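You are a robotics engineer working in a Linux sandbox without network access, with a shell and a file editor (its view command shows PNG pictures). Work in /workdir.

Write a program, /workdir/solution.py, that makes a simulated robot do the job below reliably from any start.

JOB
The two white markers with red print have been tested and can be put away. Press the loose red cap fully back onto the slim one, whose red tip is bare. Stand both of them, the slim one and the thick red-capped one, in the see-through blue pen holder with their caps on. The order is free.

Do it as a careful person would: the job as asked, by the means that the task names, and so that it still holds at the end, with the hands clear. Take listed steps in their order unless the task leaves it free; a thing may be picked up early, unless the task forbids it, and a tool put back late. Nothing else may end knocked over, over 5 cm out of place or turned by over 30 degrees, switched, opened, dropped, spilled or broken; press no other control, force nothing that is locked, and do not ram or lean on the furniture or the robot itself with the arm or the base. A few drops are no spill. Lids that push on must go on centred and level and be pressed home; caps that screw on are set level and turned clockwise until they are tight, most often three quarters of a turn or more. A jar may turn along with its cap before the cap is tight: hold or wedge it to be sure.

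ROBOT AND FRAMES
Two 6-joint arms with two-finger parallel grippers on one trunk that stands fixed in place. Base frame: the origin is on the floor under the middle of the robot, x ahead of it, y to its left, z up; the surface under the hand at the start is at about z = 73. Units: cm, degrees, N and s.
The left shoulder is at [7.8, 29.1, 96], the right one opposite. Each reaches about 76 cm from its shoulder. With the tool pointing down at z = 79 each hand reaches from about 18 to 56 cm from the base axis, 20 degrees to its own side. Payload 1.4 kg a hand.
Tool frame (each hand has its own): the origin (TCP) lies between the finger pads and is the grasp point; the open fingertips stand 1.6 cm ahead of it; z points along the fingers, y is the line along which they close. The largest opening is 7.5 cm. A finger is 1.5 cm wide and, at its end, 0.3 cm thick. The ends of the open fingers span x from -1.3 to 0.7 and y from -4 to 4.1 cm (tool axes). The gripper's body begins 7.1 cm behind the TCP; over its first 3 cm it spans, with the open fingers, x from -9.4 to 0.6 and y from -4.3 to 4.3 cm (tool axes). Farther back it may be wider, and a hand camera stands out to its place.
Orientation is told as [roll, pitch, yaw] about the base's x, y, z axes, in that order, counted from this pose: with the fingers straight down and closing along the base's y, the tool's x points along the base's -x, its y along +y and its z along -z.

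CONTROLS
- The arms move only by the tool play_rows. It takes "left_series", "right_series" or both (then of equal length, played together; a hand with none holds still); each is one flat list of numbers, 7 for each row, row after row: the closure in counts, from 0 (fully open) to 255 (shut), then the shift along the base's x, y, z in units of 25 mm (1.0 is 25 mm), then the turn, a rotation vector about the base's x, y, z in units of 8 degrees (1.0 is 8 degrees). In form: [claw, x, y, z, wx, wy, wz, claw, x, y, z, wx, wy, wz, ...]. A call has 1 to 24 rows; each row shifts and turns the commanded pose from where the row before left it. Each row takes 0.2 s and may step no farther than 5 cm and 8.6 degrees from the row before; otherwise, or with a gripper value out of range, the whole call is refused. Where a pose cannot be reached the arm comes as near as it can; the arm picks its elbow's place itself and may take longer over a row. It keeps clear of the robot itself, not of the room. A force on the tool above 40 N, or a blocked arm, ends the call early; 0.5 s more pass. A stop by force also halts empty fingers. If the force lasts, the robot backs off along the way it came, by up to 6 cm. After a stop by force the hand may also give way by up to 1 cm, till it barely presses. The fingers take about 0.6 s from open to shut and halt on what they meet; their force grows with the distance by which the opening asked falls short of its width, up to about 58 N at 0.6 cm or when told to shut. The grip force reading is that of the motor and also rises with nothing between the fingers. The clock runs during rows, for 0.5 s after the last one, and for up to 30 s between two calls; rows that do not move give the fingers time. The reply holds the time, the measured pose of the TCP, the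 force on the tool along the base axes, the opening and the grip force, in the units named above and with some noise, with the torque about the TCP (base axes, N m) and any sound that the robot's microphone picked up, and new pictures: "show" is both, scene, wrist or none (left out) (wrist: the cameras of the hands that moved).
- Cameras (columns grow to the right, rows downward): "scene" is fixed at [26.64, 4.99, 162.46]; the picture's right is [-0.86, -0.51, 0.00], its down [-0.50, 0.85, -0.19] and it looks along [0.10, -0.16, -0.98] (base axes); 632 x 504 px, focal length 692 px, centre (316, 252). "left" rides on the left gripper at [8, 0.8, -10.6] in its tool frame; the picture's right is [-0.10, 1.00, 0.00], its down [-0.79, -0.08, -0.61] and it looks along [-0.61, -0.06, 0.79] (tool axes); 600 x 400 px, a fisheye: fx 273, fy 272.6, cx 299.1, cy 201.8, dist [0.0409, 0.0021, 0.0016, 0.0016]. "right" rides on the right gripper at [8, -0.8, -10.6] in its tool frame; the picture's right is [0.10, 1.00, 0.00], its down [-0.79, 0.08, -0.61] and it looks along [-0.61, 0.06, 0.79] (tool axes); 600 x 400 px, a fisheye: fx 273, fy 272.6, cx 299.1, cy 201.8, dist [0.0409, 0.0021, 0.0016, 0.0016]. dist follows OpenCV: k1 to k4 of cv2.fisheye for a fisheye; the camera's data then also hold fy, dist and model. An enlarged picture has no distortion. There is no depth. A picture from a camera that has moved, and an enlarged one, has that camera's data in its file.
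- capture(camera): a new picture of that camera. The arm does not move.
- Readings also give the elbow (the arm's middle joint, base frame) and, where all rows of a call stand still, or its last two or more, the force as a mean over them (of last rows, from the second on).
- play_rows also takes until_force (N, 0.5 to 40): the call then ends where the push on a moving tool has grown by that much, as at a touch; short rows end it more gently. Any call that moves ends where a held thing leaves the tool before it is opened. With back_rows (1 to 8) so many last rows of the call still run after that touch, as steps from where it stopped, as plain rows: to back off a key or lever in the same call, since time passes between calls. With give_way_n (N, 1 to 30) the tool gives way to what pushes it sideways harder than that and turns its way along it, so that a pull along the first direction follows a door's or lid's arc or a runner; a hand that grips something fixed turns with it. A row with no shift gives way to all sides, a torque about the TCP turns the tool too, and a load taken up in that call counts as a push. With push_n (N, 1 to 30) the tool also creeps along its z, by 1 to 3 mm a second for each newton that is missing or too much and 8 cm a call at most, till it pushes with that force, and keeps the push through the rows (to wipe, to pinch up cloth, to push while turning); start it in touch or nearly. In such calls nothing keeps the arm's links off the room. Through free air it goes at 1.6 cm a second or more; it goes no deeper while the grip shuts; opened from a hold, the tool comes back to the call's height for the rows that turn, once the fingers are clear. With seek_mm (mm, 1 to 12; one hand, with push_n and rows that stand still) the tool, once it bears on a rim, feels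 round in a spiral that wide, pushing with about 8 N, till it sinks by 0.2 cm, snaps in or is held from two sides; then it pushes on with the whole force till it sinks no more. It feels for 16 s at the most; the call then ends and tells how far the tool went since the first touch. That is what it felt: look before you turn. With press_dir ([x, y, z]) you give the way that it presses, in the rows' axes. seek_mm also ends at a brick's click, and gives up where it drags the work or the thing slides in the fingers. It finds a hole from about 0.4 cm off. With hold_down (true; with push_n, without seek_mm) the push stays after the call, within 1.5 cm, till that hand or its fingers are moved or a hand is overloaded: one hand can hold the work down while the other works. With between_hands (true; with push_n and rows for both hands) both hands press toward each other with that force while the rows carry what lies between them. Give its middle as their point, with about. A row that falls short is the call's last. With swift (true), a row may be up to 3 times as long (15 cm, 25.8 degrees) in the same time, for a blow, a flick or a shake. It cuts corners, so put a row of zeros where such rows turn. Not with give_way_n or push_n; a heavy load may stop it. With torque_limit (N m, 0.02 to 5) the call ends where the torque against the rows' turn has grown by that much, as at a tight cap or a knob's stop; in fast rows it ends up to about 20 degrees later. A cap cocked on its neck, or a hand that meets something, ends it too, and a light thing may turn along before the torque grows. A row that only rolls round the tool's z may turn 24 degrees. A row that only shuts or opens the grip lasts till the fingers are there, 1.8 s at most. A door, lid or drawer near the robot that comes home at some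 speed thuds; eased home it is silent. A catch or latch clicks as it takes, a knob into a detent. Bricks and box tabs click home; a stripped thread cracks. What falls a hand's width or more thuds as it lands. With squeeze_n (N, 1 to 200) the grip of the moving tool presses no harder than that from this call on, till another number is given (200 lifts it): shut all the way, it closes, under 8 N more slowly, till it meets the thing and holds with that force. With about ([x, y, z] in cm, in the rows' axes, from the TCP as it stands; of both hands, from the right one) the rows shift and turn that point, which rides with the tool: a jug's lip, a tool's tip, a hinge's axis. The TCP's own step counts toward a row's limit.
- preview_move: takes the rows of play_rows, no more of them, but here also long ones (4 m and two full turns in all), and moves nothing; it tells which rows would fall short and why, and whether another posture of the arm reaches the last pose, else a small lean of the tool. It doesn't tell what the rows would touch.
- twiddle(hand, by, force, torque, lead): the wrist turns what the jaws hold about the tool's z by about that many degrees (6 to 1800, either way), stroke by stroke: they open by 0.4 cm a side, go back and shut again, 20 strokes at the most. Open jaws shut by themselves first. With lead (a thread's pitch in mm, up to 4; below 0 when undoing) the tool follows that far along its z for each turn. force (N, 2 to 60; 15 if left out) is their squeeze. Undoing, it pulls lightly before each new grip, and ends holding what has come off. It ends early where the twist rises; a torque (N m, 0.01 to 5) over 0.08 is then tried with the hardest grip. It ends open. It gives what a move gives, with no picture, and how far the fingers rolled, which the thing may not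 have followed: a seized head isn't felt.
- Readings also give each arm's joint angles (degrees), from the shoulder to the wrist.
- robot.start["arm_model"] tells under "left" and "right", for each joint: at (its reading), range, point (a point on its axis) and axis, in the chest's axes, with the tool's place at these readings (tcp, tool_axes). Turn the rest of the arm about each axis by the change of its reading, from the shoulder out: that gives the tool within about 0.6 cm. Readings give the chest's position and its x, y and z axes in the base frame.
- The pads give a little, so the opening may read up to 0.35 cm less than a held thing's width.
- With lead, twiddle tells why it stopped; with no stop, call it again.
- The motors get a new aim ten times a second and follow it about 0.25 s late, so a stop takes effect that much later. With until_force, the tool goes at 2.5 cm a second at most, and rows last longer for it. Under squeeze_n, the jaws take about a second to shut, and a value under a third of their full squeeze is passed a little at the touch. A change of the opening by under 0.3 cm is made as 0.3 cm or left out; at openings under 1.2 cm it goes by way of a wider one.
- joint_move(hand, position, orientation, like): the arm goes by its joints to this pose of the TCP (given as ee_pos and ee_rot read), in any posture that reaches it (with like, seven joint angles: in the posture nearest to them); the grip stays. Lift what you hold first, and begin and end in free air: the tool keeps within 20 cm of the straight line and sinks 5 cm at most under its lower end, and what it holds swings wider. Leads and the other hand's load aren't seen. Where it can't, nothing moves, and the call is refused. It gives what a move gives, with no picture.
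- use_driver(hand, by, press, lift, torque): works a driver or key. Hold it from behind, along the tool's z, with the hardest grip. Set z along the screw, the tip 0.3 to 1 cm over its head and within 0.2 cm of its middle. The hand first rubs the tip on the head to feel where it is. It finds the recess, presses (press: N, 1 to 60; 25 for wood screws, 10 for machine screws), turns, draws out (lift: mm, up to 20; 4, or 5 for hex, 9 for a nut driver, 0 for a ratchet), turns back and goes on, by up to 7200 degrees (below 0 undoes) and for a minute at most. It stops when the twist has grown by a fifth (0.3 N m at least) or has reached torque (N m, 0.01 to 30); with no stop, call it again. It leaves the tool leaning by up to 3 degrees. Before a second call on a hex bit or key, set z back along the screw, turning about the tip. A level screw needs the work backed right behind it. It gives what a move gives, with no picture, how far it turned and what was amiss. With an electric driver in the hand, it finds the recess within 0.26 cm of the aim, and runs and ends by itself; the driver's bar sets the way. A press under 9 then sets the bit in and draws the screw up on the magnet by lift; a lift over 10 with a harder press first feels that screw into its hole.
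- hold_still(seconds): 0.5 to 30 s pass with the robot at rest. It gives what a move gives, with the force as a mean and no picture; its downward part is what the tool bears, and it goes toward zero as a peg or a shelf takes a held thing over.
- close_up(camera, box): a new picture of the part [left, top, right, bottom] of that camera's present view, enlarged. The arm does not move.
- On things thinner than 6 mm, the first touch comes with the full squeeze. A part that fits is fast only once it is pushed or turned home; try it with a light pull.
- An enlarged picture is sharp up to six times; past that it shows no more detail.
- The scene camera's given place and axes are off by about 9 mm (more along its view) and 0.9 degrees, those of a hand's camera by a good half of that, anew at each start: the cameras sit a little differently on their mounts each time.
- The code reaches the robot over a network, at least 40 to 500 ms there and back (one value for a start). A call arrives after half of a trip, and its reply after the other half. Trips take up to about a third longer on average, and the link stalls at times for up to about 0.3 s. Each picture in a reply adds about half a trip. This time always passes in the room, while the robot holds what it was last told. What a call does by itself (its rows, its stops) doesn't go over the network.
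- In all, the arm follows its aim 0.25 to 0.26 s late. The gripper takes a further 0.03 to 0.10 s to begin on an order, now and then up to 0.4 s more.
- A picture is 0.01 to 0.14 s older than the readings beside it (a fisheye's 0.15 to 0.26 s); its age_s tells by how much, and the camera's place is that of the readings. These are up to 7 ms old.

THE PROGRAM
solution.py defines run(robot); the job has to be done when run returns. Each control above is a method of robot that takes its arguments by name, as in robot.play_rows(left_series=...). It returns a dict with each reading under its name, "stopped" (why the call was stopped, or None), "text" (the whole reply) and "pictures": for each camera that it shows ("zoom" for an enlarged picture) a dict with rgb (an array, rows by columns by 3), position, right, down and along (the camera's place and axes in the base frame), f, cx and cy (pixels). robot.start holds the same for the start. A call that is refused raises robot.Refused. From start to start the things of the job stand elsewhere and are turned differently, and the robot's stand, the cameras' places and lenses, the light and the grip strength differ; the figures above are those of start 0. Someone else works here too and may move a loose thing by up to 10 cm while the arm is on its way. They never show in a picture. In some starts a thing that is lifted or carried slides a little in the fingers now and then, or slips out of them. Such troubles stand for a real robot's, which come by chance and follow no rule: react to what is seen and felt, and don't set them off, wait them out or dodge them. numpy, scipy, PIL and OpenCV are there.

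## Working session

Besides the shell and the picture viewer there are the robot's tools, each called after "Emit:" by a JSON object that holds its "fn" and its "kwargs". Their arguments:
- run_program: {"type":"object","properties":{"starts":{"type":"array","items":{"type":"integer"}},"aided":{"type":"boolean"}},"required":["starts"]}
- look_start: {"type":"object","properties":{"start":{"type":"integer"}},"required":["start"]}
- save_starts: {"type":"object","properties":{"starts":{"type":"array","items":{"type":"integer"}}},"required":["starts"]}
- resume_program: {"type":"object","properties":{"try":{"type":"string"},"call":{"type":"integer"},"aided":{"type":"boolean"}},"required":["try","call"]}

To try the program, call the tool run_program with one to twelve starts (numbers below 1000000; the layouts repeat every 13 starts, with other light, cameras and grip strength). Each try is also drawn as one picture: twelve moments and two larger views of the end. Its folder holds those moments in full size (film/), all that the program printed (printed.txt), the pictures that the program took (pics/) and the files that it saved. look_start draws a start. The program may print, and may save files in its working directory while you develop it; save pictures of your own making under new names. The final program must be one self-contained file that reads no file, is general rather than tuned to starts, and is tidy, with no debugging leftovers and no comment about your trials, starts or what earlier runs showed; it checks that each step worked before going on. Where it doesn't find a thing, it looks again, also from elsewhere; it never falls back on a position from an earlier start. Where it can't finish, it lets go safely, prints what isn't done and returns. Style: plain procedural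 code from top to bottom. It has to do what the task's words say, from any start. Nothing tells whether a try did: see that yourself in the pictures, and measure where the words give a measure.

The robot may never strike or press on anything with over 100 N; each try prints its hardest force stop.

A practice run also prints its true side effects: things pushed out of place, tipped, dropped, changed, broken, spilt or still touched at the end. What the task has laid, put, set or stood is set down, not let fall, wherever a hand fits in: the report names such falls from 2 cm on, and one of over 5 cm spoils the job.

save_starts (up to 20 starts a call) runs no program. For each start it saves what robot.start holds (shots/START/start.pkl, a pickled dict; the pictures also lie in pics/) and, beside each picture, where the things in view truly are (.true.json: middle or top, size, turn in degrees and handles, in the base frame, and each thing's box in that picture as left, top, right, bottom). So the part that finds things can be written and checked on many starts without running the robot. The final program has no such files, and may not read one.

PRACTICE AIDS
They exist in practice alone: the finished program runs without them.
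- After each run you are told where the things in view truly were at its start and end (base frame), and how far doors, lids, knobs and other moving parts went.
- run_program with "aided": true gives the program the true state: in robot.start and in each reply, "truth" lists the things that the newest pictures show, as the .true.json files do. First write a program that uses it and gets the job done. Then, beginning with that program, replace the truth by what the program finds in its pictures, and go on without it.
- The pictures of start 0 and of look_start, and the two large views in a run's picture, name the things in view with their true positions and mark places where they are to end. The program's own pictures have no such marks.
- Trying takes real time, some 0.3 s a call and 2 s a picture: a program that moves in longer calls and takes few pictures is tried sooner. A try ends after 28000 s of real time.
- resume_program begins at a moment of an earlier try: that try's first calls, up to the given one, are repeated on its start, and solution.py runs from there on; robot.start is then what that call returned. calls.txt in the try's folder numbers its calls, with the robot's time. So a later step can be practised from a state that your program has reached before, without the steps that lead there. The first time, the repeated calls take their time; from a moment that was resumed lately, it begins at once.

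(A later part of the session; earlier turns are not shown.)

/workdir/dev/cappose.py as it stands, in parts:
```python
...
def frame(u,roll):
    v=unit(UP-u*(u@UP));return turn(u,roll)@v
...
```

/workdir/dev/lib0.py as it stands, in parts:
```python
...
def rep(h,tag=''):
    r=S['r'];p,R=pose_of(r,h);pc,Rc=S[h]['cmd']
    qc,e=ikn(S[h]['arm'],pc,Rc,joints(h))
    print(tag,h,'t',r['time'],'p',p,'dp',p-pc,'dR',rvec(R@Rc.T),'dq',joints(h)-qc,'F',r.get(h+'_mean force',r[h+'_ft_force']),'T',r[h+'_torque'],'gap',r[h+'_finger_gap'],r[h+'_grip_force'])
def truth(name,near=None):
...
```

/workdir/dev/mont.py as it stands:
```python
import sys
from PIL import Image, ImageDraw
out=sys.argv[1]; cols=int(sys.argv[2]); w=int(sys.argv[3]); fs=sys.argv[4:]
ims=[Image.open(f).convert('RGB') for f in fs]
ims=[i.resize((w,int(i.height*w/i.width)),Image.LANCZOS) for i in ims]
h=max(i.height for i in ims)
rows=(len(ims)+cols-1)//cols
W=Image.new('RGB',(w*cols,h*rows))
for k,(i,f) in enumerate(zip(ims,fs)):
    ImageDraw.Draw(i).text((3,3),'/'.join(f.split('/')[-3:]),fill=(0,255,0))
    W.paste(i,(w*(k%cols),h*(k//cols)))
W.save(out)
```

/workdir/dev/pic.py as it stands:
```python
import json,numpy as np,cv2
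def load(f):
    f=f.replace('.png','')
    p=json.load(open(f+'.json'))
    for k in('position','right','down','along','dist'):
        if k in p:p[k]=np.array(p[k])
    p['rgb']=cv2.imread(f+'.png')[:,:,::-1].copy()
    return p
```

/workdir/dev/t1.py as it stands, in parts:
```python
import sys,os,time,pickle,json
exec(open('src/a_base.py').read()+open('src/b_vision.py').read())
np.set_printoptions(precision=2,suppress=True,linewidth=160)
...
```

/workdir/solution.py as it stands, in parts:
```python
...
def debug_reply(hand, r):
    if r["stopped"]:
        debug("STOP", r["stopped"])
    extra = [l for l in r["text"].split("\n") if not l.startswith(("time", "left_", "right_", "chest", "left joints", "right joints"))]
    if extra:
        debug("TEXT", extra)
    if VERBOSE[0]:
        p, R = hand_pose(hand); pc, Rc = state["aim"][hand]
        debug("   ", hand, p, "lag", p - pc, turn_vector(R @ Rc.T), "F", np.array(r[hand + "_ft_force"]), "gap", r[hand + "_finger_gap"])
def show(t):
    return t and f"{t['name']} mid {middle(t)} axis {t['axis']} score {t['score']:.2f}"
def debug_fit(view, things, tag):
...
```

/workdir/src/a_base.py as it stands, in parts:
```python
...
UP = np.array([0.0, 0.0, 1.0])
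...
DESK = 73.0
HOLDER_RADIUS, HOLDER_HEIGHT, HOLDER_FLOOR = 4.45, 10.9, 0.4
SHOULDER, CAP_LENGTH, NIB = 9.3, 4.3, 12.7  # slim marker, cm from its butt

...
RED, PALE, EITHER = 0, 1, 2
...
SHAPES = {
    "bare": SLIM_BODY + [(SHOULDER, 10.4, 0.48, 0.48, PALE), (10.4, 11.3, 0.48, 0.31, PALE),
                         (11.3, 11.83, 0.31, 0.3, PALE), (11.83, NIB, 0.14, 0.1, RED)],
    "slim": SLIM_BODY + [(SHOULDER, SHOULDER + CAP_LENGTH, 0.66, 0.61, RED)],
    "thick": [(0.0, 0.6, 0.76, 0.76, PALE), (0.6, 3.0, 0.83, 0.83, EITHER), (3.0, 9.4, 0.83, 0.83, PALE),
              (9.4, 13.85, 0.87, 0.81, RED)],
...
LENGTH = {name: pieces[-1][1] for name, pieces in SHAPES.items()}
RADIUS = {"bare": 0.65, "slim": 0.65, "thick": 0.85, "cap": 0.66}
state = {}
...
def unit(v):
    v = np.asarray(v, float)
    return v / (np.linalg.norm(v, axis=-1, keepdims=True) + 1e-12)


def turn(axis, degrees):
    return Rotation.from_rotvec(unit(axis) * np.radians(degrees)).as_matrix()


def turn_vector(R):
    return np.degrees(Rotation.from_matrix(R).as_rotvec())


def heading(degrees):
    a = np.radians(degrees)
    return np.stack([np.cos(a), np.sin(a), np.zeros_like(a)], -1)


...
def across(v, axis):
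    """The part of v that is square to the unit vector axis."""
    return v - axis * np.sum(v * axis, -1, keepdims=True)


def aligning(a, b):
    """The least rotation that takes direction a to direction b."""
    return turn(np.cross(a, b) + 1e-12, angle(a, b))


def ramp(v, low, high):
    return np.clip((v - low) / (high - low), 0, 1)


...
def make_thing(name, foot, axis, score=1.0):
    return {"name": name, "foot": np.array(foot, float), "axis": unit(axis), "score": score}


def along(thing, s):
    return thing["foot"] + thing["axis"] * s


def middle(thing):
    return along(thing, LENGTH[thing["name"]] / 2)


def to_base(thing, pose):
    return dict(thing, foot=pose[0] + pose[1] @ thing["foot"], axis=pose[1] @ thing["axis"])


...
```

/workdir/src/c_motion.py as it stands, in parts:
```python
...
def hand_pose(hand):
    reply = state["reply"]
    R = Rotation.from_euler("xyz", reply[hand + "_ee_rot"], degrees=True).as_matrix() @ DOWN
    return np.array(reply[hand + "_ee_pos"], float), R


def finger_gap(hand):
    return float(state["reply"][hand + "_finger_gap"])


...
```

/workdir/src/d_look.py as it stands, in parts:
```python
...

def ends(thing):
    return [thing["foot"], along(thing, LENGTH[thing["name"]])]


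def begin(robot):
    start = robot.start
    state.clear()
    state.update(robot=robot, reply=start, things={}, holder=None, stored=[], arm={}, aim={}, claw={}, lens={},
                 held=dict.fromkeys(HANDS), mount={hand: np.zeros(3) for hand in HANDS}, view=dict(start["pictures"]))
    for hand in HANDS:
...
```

```bash
cd /workdir && python - <<'EOF'
s=open('src/a_base.py').read()
s=s.replace('''HOLDER_RADIUS, HOLDER_HEIGHT, HOLDER_FLOOR = 4.45, 10.9, 0.4
''','''PLATE_EDGE, PLATE_TOP = 16.0, 84.0  # the plate that the arms stand on
RIGHT_LIMIT = -41.5  # the hands stay left of this, off the wall
HOLDER_RADIUS, RIM, HOLDER_FLOOR = 4.45, DESK + 10.9, DESK + 0.4
SPOKES, SPOKE_LENGTH = np.array([0.0, 90.0, 174.3, 264.7]), 4.2  # the top edges of the holder's dividers
''')
s=s.replace('''def aligning(a, b):''','''def frame(axis, normal):
    """Columns: the axis, the normal made square to it, and the third direction."""
    normal = unit(across(np.asarray(normal, float), axis))
    return np.c_[axis, normal, np.cross(axis, normal)]


def aligning(a, b):''')
s=s.replace('''def to_base(thing, pose):''','''def ends(thing):
    return [thing["foot"], along(thing, LENGTH[thing["name"]])]


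def stands(thing):
    return abs(thing["axis"][2]) > 0.7


def to_base(thing, pose):''')
open('src/a_base.py','w').write(s)
EOF
cat > src/b_vision.py <<'EOF'


# ---------------------------------------------------------------- pictures

def camera_axes(view):
    return np.array([view["right"], view["down"], view["along"]], float)


def project(view, points):
    c = (np.asarray(points, float) - view["position"]) @ camera_axes(view).T
    x, y, z = c[..., 0], c[..., 1], c[..., 2]
    if view.get("model") == "fisheye":
        r = np.hypot(x, y) + 1e-9
        t = np.arctan2(r, z)
        k, t2 = view["dist"], t * t
        scale = t * (1 + t2 * (k[0] + t2 * (k[1] + t2 * (k[2] + t2 * k[3])))) / r
    else:
        scale = 1 / np.maximum(z, 1e-3)
    return np.stack([view["cx"] + view["f"] * scale * x, view["cy"] + view.get("fy", view["f"]) * scale * y], -1)


def on_plane(view, pixel, height):
    """Where the ray through a pixel meets the level plane at that height; None if it does not."""
    x, y = (pixel[0] - view["cx"]) / view["f"], (pixel[1] - view["cy"]) / view.get("fy", view["f"])
    ray = np.array([x, y, 1.0])
    if view.get("model") == "fisheye":
        r = np.hypot(x, y) + 1e-9
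        t = r
        for _ in range(5):
            t = r / np.polyval([*view["dist"][::-1], 1], t * t)
        ray = np.array([x / r * np.sin(t), y / r * np.sin(t), np.cos(t)])
    ray = unit(ray @ camera_axes(view))
    if ray[2] > -0.2:
        return None
    return view["position"] + ray * (height - view["position"][2]) / ray[2]


def in_picture(view, points, border=0):
    pixels = project(view, points)
    size = np.array(view["rgb"].shape[1::-1])
    return np.all((pixels >= border) & (pixels <= size - 1 - border), -1)


def make_view(picture):
    """A picture with its maps: 'kind' (red, pale, either), 'tone' (brightness, two hues), 'blue' and 'wood'."""
    view = dict(picture, position=np.array(picture["position"], float), blurred={})
    r, g, b = cv2.split(cv2.GaussianBlur(picture["rgb"].astype(np.float32), (0, 0), 0.6))
    wood = (b < 0.6 * g) & (r > 0.95 * g) & (r < 1.75 * g) & (r > 25)
    level = float(np.median(r[wood])) if wood.mean() > 0.03 else 90.0
    red = ramp((r - g - 0.6 * np.maximum(g - b, 0) - 1.8 * np.maximum(b - g, 0)) / (r + 12), 0.12, 0.34)
    pale = ramp(np.minimum(b, r * 1.25) / (np.maximum(r, b / 1.25) + 5), 0.45, 0.75) * ramp(g / level, 0.35, 0.7)
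    pale *= (1 - red) * ramp(r / (g + 5), 1.65, 1.35)
    teal = ramp((b - r) / (b + 25), 0.05, 0.17) * ramp((g - r) / (b + 25), 0.02, 0.1) * ramp(g / (b + 1), 0.55, 0.68)
    view["kind"] = np.dstack([red, pale, np.minimum(red + pale, 1)])
    view["tone"] = np.dstack([np.log(r + g + 25), 1.5 * np.log((b + 20) / (g + 20)), 1.5 * np.log((r + 20) / (g + 20))])
    view["blue"] = np.dstack([teal, np.log(15 + teal * b)])
    view["wood"] = wood.astype(np.float32)
    view["level"] = level
    return view


def pixel_size(view, point):
    """Centimetres to a pixel at that point."""
    offset = point - view["position"]
    if view.get("model") == "fisheye":
        return np.linalg.norm(offset) / view["f"]
    return abs(offset @ view["along"]) / view["f"]


def sample(view, maps, points, blur):
    """The values of these maps at points in space, blurred by so many pixels."""
    step = int(np.clip(np.round(2 * np.log2(max(blur, 0.1))), -2, 9))
    pixels = project(view, points).astype(np.float32)
    values = []
    for name in maps:
        if (name, step) not in view["blurred"]:
            view["blurred"][name, step] = cv2.GaussianBlur(view[name].astype(np.float32), (0, 0), 2 ** (step / 2))
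        values.append(cv2.remap(view["blurred"][name, step], pixels[..., 0], pixels[..., 1], cv2.INTER_LINEAR,
                                borderMode=cv2.BORDER_REPLICATE))
    return values


def level_grid(xs, ys, height):
    x, y = np.meshgrid(xs, ys, indexing="ij")
    return np.dstack([x, y, np.full(x.shape, height)])


def optimise(score, spread, bands, first, prior=0.004):
    """Maximise score(offsets, band) by narrowing a cloud of guesses, band by band."""
    rng = np.random.default_rng(0)
    spread = np.asarray(spread, float)
    n = len(spread)
    mean, root = np.zeros(n), np.eye(n)
    for i, band in enumerate(bands):
        for j in range(7 if i < len(bands) - 1 else 11):
            z = mean + rng.standard_normal((first if i + j == 0 else 220, n)) @ root.T
            z[0] = mean
            best = z[np.argsort(prior * np.sum(z * z, 1) - score(z * spread, band))[:24]]
            offsets = best - (mean if i + j else best[:6].mean(0))
            covariance = offsets.T @ offsets / len(best)
            if i + j:
                covariance = 0.75 * covariance + 0.25 * root @ root.T
            mean, root = best[:12 if i + j else 6].mean(0), np.linalg.cholesky(covariance + 1e-8 * np.eye(n))
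        root = root * 1.5
    return mean * spread, float(score(mean[None] * spread, bands[-1])[0])


# ---------------------------------------------------------------- markers and the cap in a picture

def outline(name, spacing):
    """Probes on a shape's outline: s, radius, sideways part, part along the axis, colour, is a seam, weight."""
    pieces = SHAPES[name]
    probes = []
    for s0, s1, r0, r1, colour in pieces:
        n = max(1, int(round((s1 - s0) / spacing)))
        weight = (s1 - s0) / n * (2 if r0 < 0.2 else 1)
        for t in (np.arange(n) + 0.5) / n:
            probes += [(s0 + t * (s1 - s0), r0 + t * (r1 - r0), side, 0, colour, 0, weight) for side in (-1, 1)]
    rims = [(0.0, pieces[0][2], -1, pieces[0][4], 0), (pieces[-1][1], pieces[-1][3], 1, pieces[-1][4], 0)]
    if len(pieces) > 1:
        rims.append((pieces[-1][0], pieces[-1][2], -1, RED, 1))
    for s, radius, way, colour, seam in rims:
        for a in np.radians([-40, -15, 15, 40]):
            probes.append((s, radius, np.sin(a), way * np.cos(a), colour, seam, 0.35 if radius < 0.2 or name == "cap" else 0.7))
    return np.array(probes)


def outline_scores(view, probes, feet, axes, band):
    """For each guess and each probe: is there an edge, with the thing's colour on its inner side?"""
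    s, radius, side, end, colour, seam = (probes[:, i][None, :, None] for i in range(6))
    axes = axes[:, None]
    centres = feet[:, None] + axes * s
    rays = unit(centres - view["position"])
    sideways = unit(np.cross(axes, rays))
    facing = np.cross(axes, sideways)
    away = np.where((seam > 0) | (end * np.sum(axes * rays, -1, keepdims=True) > 0), 1, -1)
    points = centres + radius * (side * sideways + np.abs(end) * away * facing)
    normals = side * sideways + end * np.cross(rays, sideways)
    pixel = pixel_size(view, centres[0].mean(0))
    band = max(band, 1.2 * pixel)
    depth = np.minimum(band, np.maximum(radius, 0.3 * np.abs(end)))
    inner, inner_tone = sample(view, ("kind", "tone"), points - normals * depth, 0.5 * band / pixel)
    outer, outer_tone = sample(view, ("kind", "tone"), points + normals * band, 0.5 * band / pixel)
    index, colour = np.arange(len(probes)), colour.ravel().astype(int)
    inner, outer = inner[:, index, colour], outer[:, index, colour]
    step = np.maximum(np.linalg.norm(inner_tone - outer_tone, axis=-1) - 0.08, 0)
    edge = step / (step + 0.25) * np.where(colour == RED, 0.7 * inner, 0.35 + 0.55 * inner)
    return edge + (1 - edge) * np.maximum(inner - outer, 0)


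def fit_thing(view, guess, shift, swing, bands, normal=None, span=None):
    """Fit a shape to a picture, or only its part within span.

    shift: the spread of its place (cm) along its axis, along normal and square to both;
    swing: the spread of its axis (degrees) in the last two directions. normal is level if left out."""
    name, axis = guess["name"], guess["axis"]
    span = span or (0, LENGTH[name])
    probes = outline(name, (span[1] - span[0]) / 26)
    keep = (probes[:, 0] >= span[0]) & (probes[:, 0] <= span[1])
    shown = keep & in_picture(view, guess["foot"] + probes[:, :1] * axis, 3)
    if probes[shown, 6].sum() < 0.4 * probes[keep, 6].sum():
        return dict(guess, score=0.0)
    probes = probes[shown]
    weights = probes[:, 6] / probes[:, 6].sum()
    pivot = weights @ probes[:, 0]
    if normal is None:
        normal = [0, 1, 0] if stands(guess) else np.cross(UP, axis)
    directions = frame(axis, normal).T

    def placed(x):
        axes = unit(axis + np.radians(x[:, 3:]) @ directions[1:])
        return along(guess, pivot) + x[:, :3] @ directions - pivot * axes, axes

    x, score = optimise(lambda x, band: outline_scores(view, probes, *placed(x), band) @ weights,
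                        [*shift, *swing], bands, 1500 if max(shift) < 1 else 4000)
    feet, axes = placed(x[None])
    debug_fit(view, [make_thing(name, feet[0], axes[0], score)], name)
    return make_thing(name, feet[0], axes[0], score)


def red_spots(view, height):
    """Places at that height where the picture shows something red, the largest first."""
    _, _, stats, centres = cv2.connectedComponentsWithStats((view["kind"][..., RED] > 0.55).astype(np.uint8))
    spots = []
    for i in 1 + np.argsort(-stats[1:, 4]):
        point = on_plane(view, centres[i], height)
        if point is not None and 12 < point[0] < 75 and abs(point[1]) < 50:
            if stats[i, 4] >= 2 and 0.06 < stats[i, 4] * pixel_size(view, point) ** 2 < 16:
                spots.append(point)
    return spots[:14]


def rough_guesses(view, name, standing):
    """Likely places of a thing on the desk, one for each red spot, the best first."""
    probes = outline(name, 0.7)
    weights = probes[:, 6] / probes[:, 6].sum()
    guesses = []
    for spot in red_spots(view, DESK + (CAP_LENGTH / 2 if standing else RADIUS[name])):
        if standing:
            feet = spot + level_grid(np.linspace(-1, 1, 9), np.linspace(-1, 1, 9), -CAP_LENGTH / 2).reshape(-1, 3)
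            axes = np.tile(UP, (len(feet), 1))
        else:
            a, s, d = map(np.ravel, np.meshgrid(np.arange(0, 360, 5.0), np.arange(0.2, LENGTH[name], 0.6), [-0.2, 0.2]))
            axes = heading(a)
            feet = spot - axes * s[:, None] + heading(a + 90) * d[:, None]
        scores = outline_scores(view, probes, feet, axes, 0.4) @ weights
        best = int(np.argmax(scores))
        guesses.append(make_thing(name, feet[best], axes[best], float(scores[best])))
    distinct = []
    for guess in sorted(guesses, key=lambda g: -g["score"]):
        if all(np.linalg.norm(middle(guess) - middle(other)) > 1.5 for other in distinct):
            distinct.append(guess)
    return distinct


# ---------------------------------------------------------------- the holder and the free desk in a picture

def blue_spots(view):
    """Places where the picture shows much of the holder's blue, the bluest first."""
    grid = level_grid(np.arange(15, 80, 0.5), np.arange(-45, 45, 0.5), RIM - 2)
    blue = sample(view, ["blue"], grid, 0.5)[0][..., 0] * in_picture(view, grid)
    density = cv2.GaussianBlur(blue, (0, 0), 4)
    peaks = np.argwhere((density == cv2.dilate(density, np.ones((17, 17)))) & (density > 0.05))
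    return [grid[i, j] + 2 * UP for i, j in sorted(peaks, key=lambda at: -density[tuple(at)])[:3]]


def rough_cross(view, centre, reach):
    """The place and turn at which four thin blue lines meet best on the plane of the holder's rim."""
    cell = 0.125
    offsets = np.arange(-reach - 4, reach + 4, cell)
    grid = level_grid(centre[0] + offsets, centre[1] + offsets, RIM)
    plane = sample(view, ["blue"], grid, 0.4 * cell / pixel_size(view, centre))[0][..., 1].copy()
    lines = ramp(cv2.morphologyEx(plane, cv2.MORPH_TOPHAT, np.ones((5, 5))), 0.04, 0.3) * in_picture(view, grid)
    lines = cv2.GaussianBlur(lines.astype(np.float32), (0, 0), 1.2)
    spokes = []
    for direction in heading(np.arange(0, 360, 5.0)):
        kernel = np.zeros((61, 61), np.float32)
        cells = np.round(30 + np.linspace(0.6, 3.7, 30)[:, None] * direction[:2] / cell).astype(int)
        np.add.at(kernel, tuple(cells.T), 1 / 30)
        spokes.append(np.sqrt(np.maximum(cv2.filter2D(lines, -1, kernel, borderType=cv2.BORDER_CONSTANT), 0)))
    scores = sum(np.roll(spokes, -int(round(a / 5)), 0) for a in SPOKES)
    k, i, j = np.unravel_index(np.argmax(scores), scores.shape)
    return grid[i, j], 5.0 * k


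def cross_marks():
    """Points on the dividers' top edges, and the direction across the edge at each."""
    points, normals = [], []
    for a in SPOKES:
        for r in np.linspace(0.7, 3.8, 8):
            points.append(heading(a) * r)
            normals.append(heading(a + 90))
        for side in (-8, -5, 5, 8):
            points.append(heading(a + side) * SPOKE_LENGTH)
            normals.append(heading(a + side))
    return np.array(points), np.array(normals)


def fit_holder(view, centre, reach, doubt):
    """The middle of the holder's rim and its turn. doubt: the spread of the camera's tilt (degrees)."""
    top, spin = rough_cross(view, centre, reach)
    points, normals = cross_marks()
    pixel, ray = pixel_size(view, top), unit(top - view["position"])
    best = None
    for quarter in (0, 90, 180, 270):
        def score(x, band):
            R = Rotation.from_rotvec(np.radians(x[:, 3:])).as_matrix() @ turn(UP, spin + quarter)
            on = (top + x[:, :3] @ np.array([[1, 0, 0], [0, 1, 0], ray]))[:, None] + points @ R.transpose(0, 2, 1)
            aside = normals @ R.transpose(0, 2, 1) * max(band, 1.8 * pixel)
            blur = 0.2 * band / pixel
            line, left, right = (sample(view, ["blue"], on + way * aside, blur)[0][..., 1] for way in (0, 1, -1))
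            return np.tanh(4 * np.maximum(line - np.maximum(left, right), 0)).mean(1)

        x, value = optimise(score, [0.2, 0.2, 1.5, doubt, doubt, 3], [0.5, 0.3, 0.2], 800)
        if best is None or value > best["score"]:
            best = {"top": top + [x[0], x[1], 0] + ray * x[2], "spin": spin + quarter + x[5], "score": value,
                    "tilt": x[3:5]}
    debug_fit(view, [best], "holder")
    return best


def free_desk(view, things):
    """For cells of half a centimetre, the distance to the nearest one that is neither bare desk nor one of these things."""
    wood = view["wood"].copy()
    for thing in things:
        a, b = project(view, ends(thing)).astype(int).tolist()
        cv2.line(wood, a, b, 1.0, int(3.4 / pixel_size(view, thing["foot"])))
    grid = level_grid(np.arange(0, 80, 0.5), np.arange(-50, 50, 0.5), DESK)
    bare = sample({**view, "wood": wood, "blurred": {}}, ["wood"], grid, 0.4 / pixel_size(view, grid[70, 100]))[0] > 0.5
    return 0.5 * cv2.distanceTransform((bare & in_picture(view, grid)).astype(np.uint8), cv2.DIST_L2, 5)
EOF
cat > src/dbg.py <<'EOF'

np.set_printoptions(precision=2, suppress=True, linewidth=200)
VERBOSE = [0]
FITDIR = [""]
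def debug(*a):
    print(f"[{state['reply']['time']:.0f}|{state.get('calls', 0)}]", *[np.round(x, 2) if isinstance(x, (float, np.floating)) else x for x in a])
def debug_count(reply=None):
    state["calls"] = state.get("calls", 0) + 1
    if reply is not None:
        state["truth"] = reply.get("truth", [])
def debug_reply(hand, r):
    debug_count()
    if r["stopped"]:
        debug("STOP", r["stopped"])
    extra = [l for l in r["text"].split("\n") if not l.startswith(("time", "left_", "right_", "chest", "left joints", "right joints"))]
    if extra:
        debug("TEXT", extra, [k for k in r if not k.startswith(("time", "left_", "right_", "chest"))])
    if VERBOSE[0]:
        p, R = hand_pose(hand); pc, Rc = state["aim"][hand]
        debug("   ", hand, p, "lag", p - pc, turn_vector(R @ Rc.T), "F", np.array(r[hand + "_ft_force"]), "gap", r[hand + "_finger_gap"])
def debug_verbose(v):
    VERBOSE[0] = v
def show(t):
    return t and f"{t['name']} mid {middle(t)} axis {t['axis']} score {t['score']:.2f}"
def debug_fit(view, things, tag):
    im = np.ascontiguousarray(view["rgb"][:, :, ::-1]).copy()
    im = np.clip(im.astype(float) * min(2.0, 130 / view["level"]), 0, 255).astype(np.uint8)
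    for t in things:
        if "top" in t:
            pts = t["top"] + cross_marks()[0] @ (Rotation.from_rotvec(np.radians([*t["tilt"], 0])).as_matrix() @ turn(UP, t["spin"])).T
        else:
            pr = outline(t["name"], 0.3)
            c = t["foot"] + pr[:, :1] * t["axis"]; d = unit(c - view["position"]); n = unit(np.cross(t["axis"], d)); f = np.cross(t["axis"], n)
            away = np.where((pr[:, 5] > 0) | (pr[:, 3] * (d @ t["axis"]) > 0), 1, -1)
            pts = c + pr[:, 1:2] * (pr[:, 2:3] * n + (np.abs(pr[:, 3]) * away)[:, None] * f)
        for u, v in project(view, pts):
            if abs(u) < 5000 and abs(v) < 5000:
                cv2.circle(im, (int(u * 16), int(v * 16)), 18, (0, 255, 0), -1, cv2.LINE_AA, 4)
    n = FITDIR[1] = FITDIR[1] + 1
    cv2.putText(im, f"{n} c{state.get('calls', 0)} " + tag + " " + " ".join(f"{t['score']:.2f}" for t in things), (5, im.shape[0] - 8), 0, 0.8, (0, 255, 255), 2)
    cv2.imwrite(f"{FITDIR[0]}fit_{n:03d}_{tag}.jpg", im)
FITDIR.append(0)
def debug_truth(*names):
    for t in state.get("truth", []):
        if any(n in t["name"] for n in names) and "centre" in t and t["centre"][0] < 62 and "black" not in t["name"]:
            debug("TRUTH", t["name"], t["centre"], "yaw", t["yaw"], "tilt", t["tilt"])
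def debug_save(tag, **more):
    import pickle
    keep = {k: v for k, v in state.items() if k not in ("robot", "view", "reply", "truth")}
    pickle.dump(dict(keep, **more), open(f"state_{state.get('calls', 0):03d}_{tag}.pkl", "wb"))
EOF
cat > dev/t2.py <<'EOF'
import sys,pickle,json,glob,time,os; sys.path.insert(0,'dev')
exec(''.join(open(f'src/{n}.py').read() for n in('a_base','dbg','b_vision')))
from pic import load
os.system('rm -rf /tmp/f; mkdir /tmp/f'); FITDIR[0]='/tmp/f/'
for f,c,d in [('runs/005_start3/pics/005_zoom',(50.2,-4.5),.7)]+[(f,(48.6,-3),.7 if '005' in f else 3) for f in sorted(glob.glob('runs/008_start2/pics/*_zoom.png'))]+[(f,(48.6,-3),3) for f in ['runs/008_start2/pics/210_left','runs/008_start2/pics/225_right']]:
    v=make_view(load(f)); t=time.time()
    h=fit_holder(v,np.array([*c,RIM]),5,d); print(f[-20:],h,round(time.time()-t,1))
ims=[]
for n in list(range(0,6))+list(range(7,19)):
    st=pickle.load(open(f'shots/{n}/start.pkl','rb'))
    v=make_view(st['pictures']['scene'])
    T=[t for t in json.load(open(f'shots/{n}/pics/000_scene.true.json'))['things'] if t['name']=='pen holder' and 'centre' in t]
    print(n,T and T[0]['centre'],blue_spots(v))
    ims.append(np.clip(free_desk(v,[])[::-1,::-1]*40,0,255).astype(np.uint8))
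cv2.imwrite('dev/b.png',np.vstack([np.hstack(ims[i:i+6]) for i in (0,6,12)]))
EOF
python dev/t2.py && python dev/mont.py dev/a.png 4 480 /tmp/f/*.jpg
```

```text
start3/pics/005_zoom {'top': array([50.76, -4.98, 85.35]), 'spin': np.float64(51.14072084440602), 'score': 0.9620663523674011, 'tilt': array([-0.02, -0.19])} 0.2
t2/pics/005_zoom.png {'top': array([47.66, -3.29, 83.12]), 'spin': np.float64(85.25849750961015), 'score': 0.9546864628791809, 'tilt': array([-0.07,  0.22])} 0.2
t2/pics/211_zoom.png {'top': array([48.82, -3.09, 82.96]), 'spin': np.float64(88.65951322854646), 'score': 0.7922058701515198, 'tilt': array([0.92, 2.06])} 0.2
t2/pics/214_zoom.png {'top': array([48.57, -3.14, 82.92]), 'spin': np.float64(88.60758921038602), 'score': 0.48502233624458313, 'tilt': array([1.35, 3.37])} 0.2
t2/pics/217_zoom.png {'top': array([44.28,  2.89, 83.94]), 'spin': np.float64(614.2097273906386), 'score': 0.2521125376224518, 'tilt': array([-1.54,  4.16])} 0.2
t2/pics/221_zoom.png {'top': array([48.47, -2.6 , 83.48]), 'spin': np.float64(88.33238317504723), 'score': 0.7018010020256042, 'tilt': array([2.23, 1.85])} 0.2
t2/pics/226_zoom.png {'top': array([49.5 , -1.83, 83.92]), 'spin': np.float64(86.62744464681232), 'score': 0.9592106938362122, 'tilt': array([3.62, 0.53])} 0.2
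t2/pics/229_zoom.png {'top': array([48.19, -8.67, 84.49]), 'spin': np.float64(133.37359419913903), 'score': 0.24238502979278564, 'tilt': array([ 2.62, -1.07])} 0.2
t2/pics/233_zoom.png {'top': array([49.3 , -2.09, 83.43]), 'spin': np.float64(85.10717934940106), 'score': 0.8644320964813232, 'tilt': array([3.03, 1.32])} 0.2
start2/pics/210_left {'top': array([48.38, -2.67, 83.4 ]), 'spin': np.float64(90.57303283959352), 'score': 0.3298130929470062, 'tilt': array([2.93, 0.14])} 0.2
tart2/pics/225_right {'top': array([49.43, -1.92, 83.97]), 'spin': np.float64(86.38100881721827), 'score': 0.6955797672271729, 'tilt': array([3.39, 1.2 ])} 0.2
0 [55.2, -6.3, 78.4] [array([54.5, -6. , 83.9]), array([76. , -8.5, 83.9])]
1 [58.8, -1.6, 78.4] [array([59. , -1. , 83.9]), array([44.5, 22.5, 83.9]), array([ 15. , -20. ,  83.9])]
2 [48.6, -3.0, 78.4] [array([46.5, -3. , 83.9]), array([79.5, 10.5, 83.9]), array([67.5,  1.5, 83.9])]
3 [50.2, -4.5, 78.4] [array([51. , -4.5, 83.9]), array([71.5, -5. , 83.9])]
4 [59.8, -9.7, 78.4] [array([60. , -8. , 83.9]), array([69. , 44.5, 83.9]), array([79.5,  0.5, 83.9])]
5 [60.0, -8.1, 78.4] [array([60. , -8.5, 83.9]), array([15. , 34. , 83.9]), array([ 15. , -10.5,  83.9])]
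7 [56.1, -1.5, 78.4] [array([56. , -1.5, 83.9]), array([17.5, 28.5, 83.9]), array([27. , 24.5, 83.9])]
8 [53.9, -10.3, 78.4] [array([68. , 44.5, 83.9]), array([79.5, 44.5, 83.9]), array([ 54.5, -10. ,  83.9])]
9 [56.0, -3.9, 78.4] [array([55. , -3. , 83.9]), array([74.5,  0.5, 83.9]), array([ 37. , -38.5,  83.9])]
10 [54.2, -9.3, 78.4] [array([54.5, -8.5, 83.9])]
11 [49.8, -11.6, 78.4] [array([ 50. , -10. ,  83.9]), array([41. , 44.5, 83.9]), array([47.5, 41.5, 83.9])]
12 [59.5, -10.8, 78.4] [array([71. , 44.5, 83.9]), array([58.5, -9. , 83.9]), array([79.5, -6.5, 83.9])]
13 [55.2, -6.3, 78.4] [array([55.5, -7.5, 83.9]), array([47. , 38. , 83.9])]
14 [58.8, -1.6, 78.4] [array([58.5, -2. , 83.9])]
15 [48.6, -3.0, 78.4] [array([48. , -2.5, 83.9])]
16 [50.2, -4.5, 78.4] [array([48. , -4.5, 83.9]), array([67.5, -5.5, 83.9]), array([50. ,  9.5, 83.9])]
17 [59.8, -9.7, 78.4] [array([ 59.5, -10.5,  83.9]), array([ 79.5, -10. ,  83.9]), array([ 43. , -35.5,  83.9])]
18 [60.0, -8.1, 78.4] [array([59.5, -9. , 83.9]), array([50.5, 39. , 83.9])]
```

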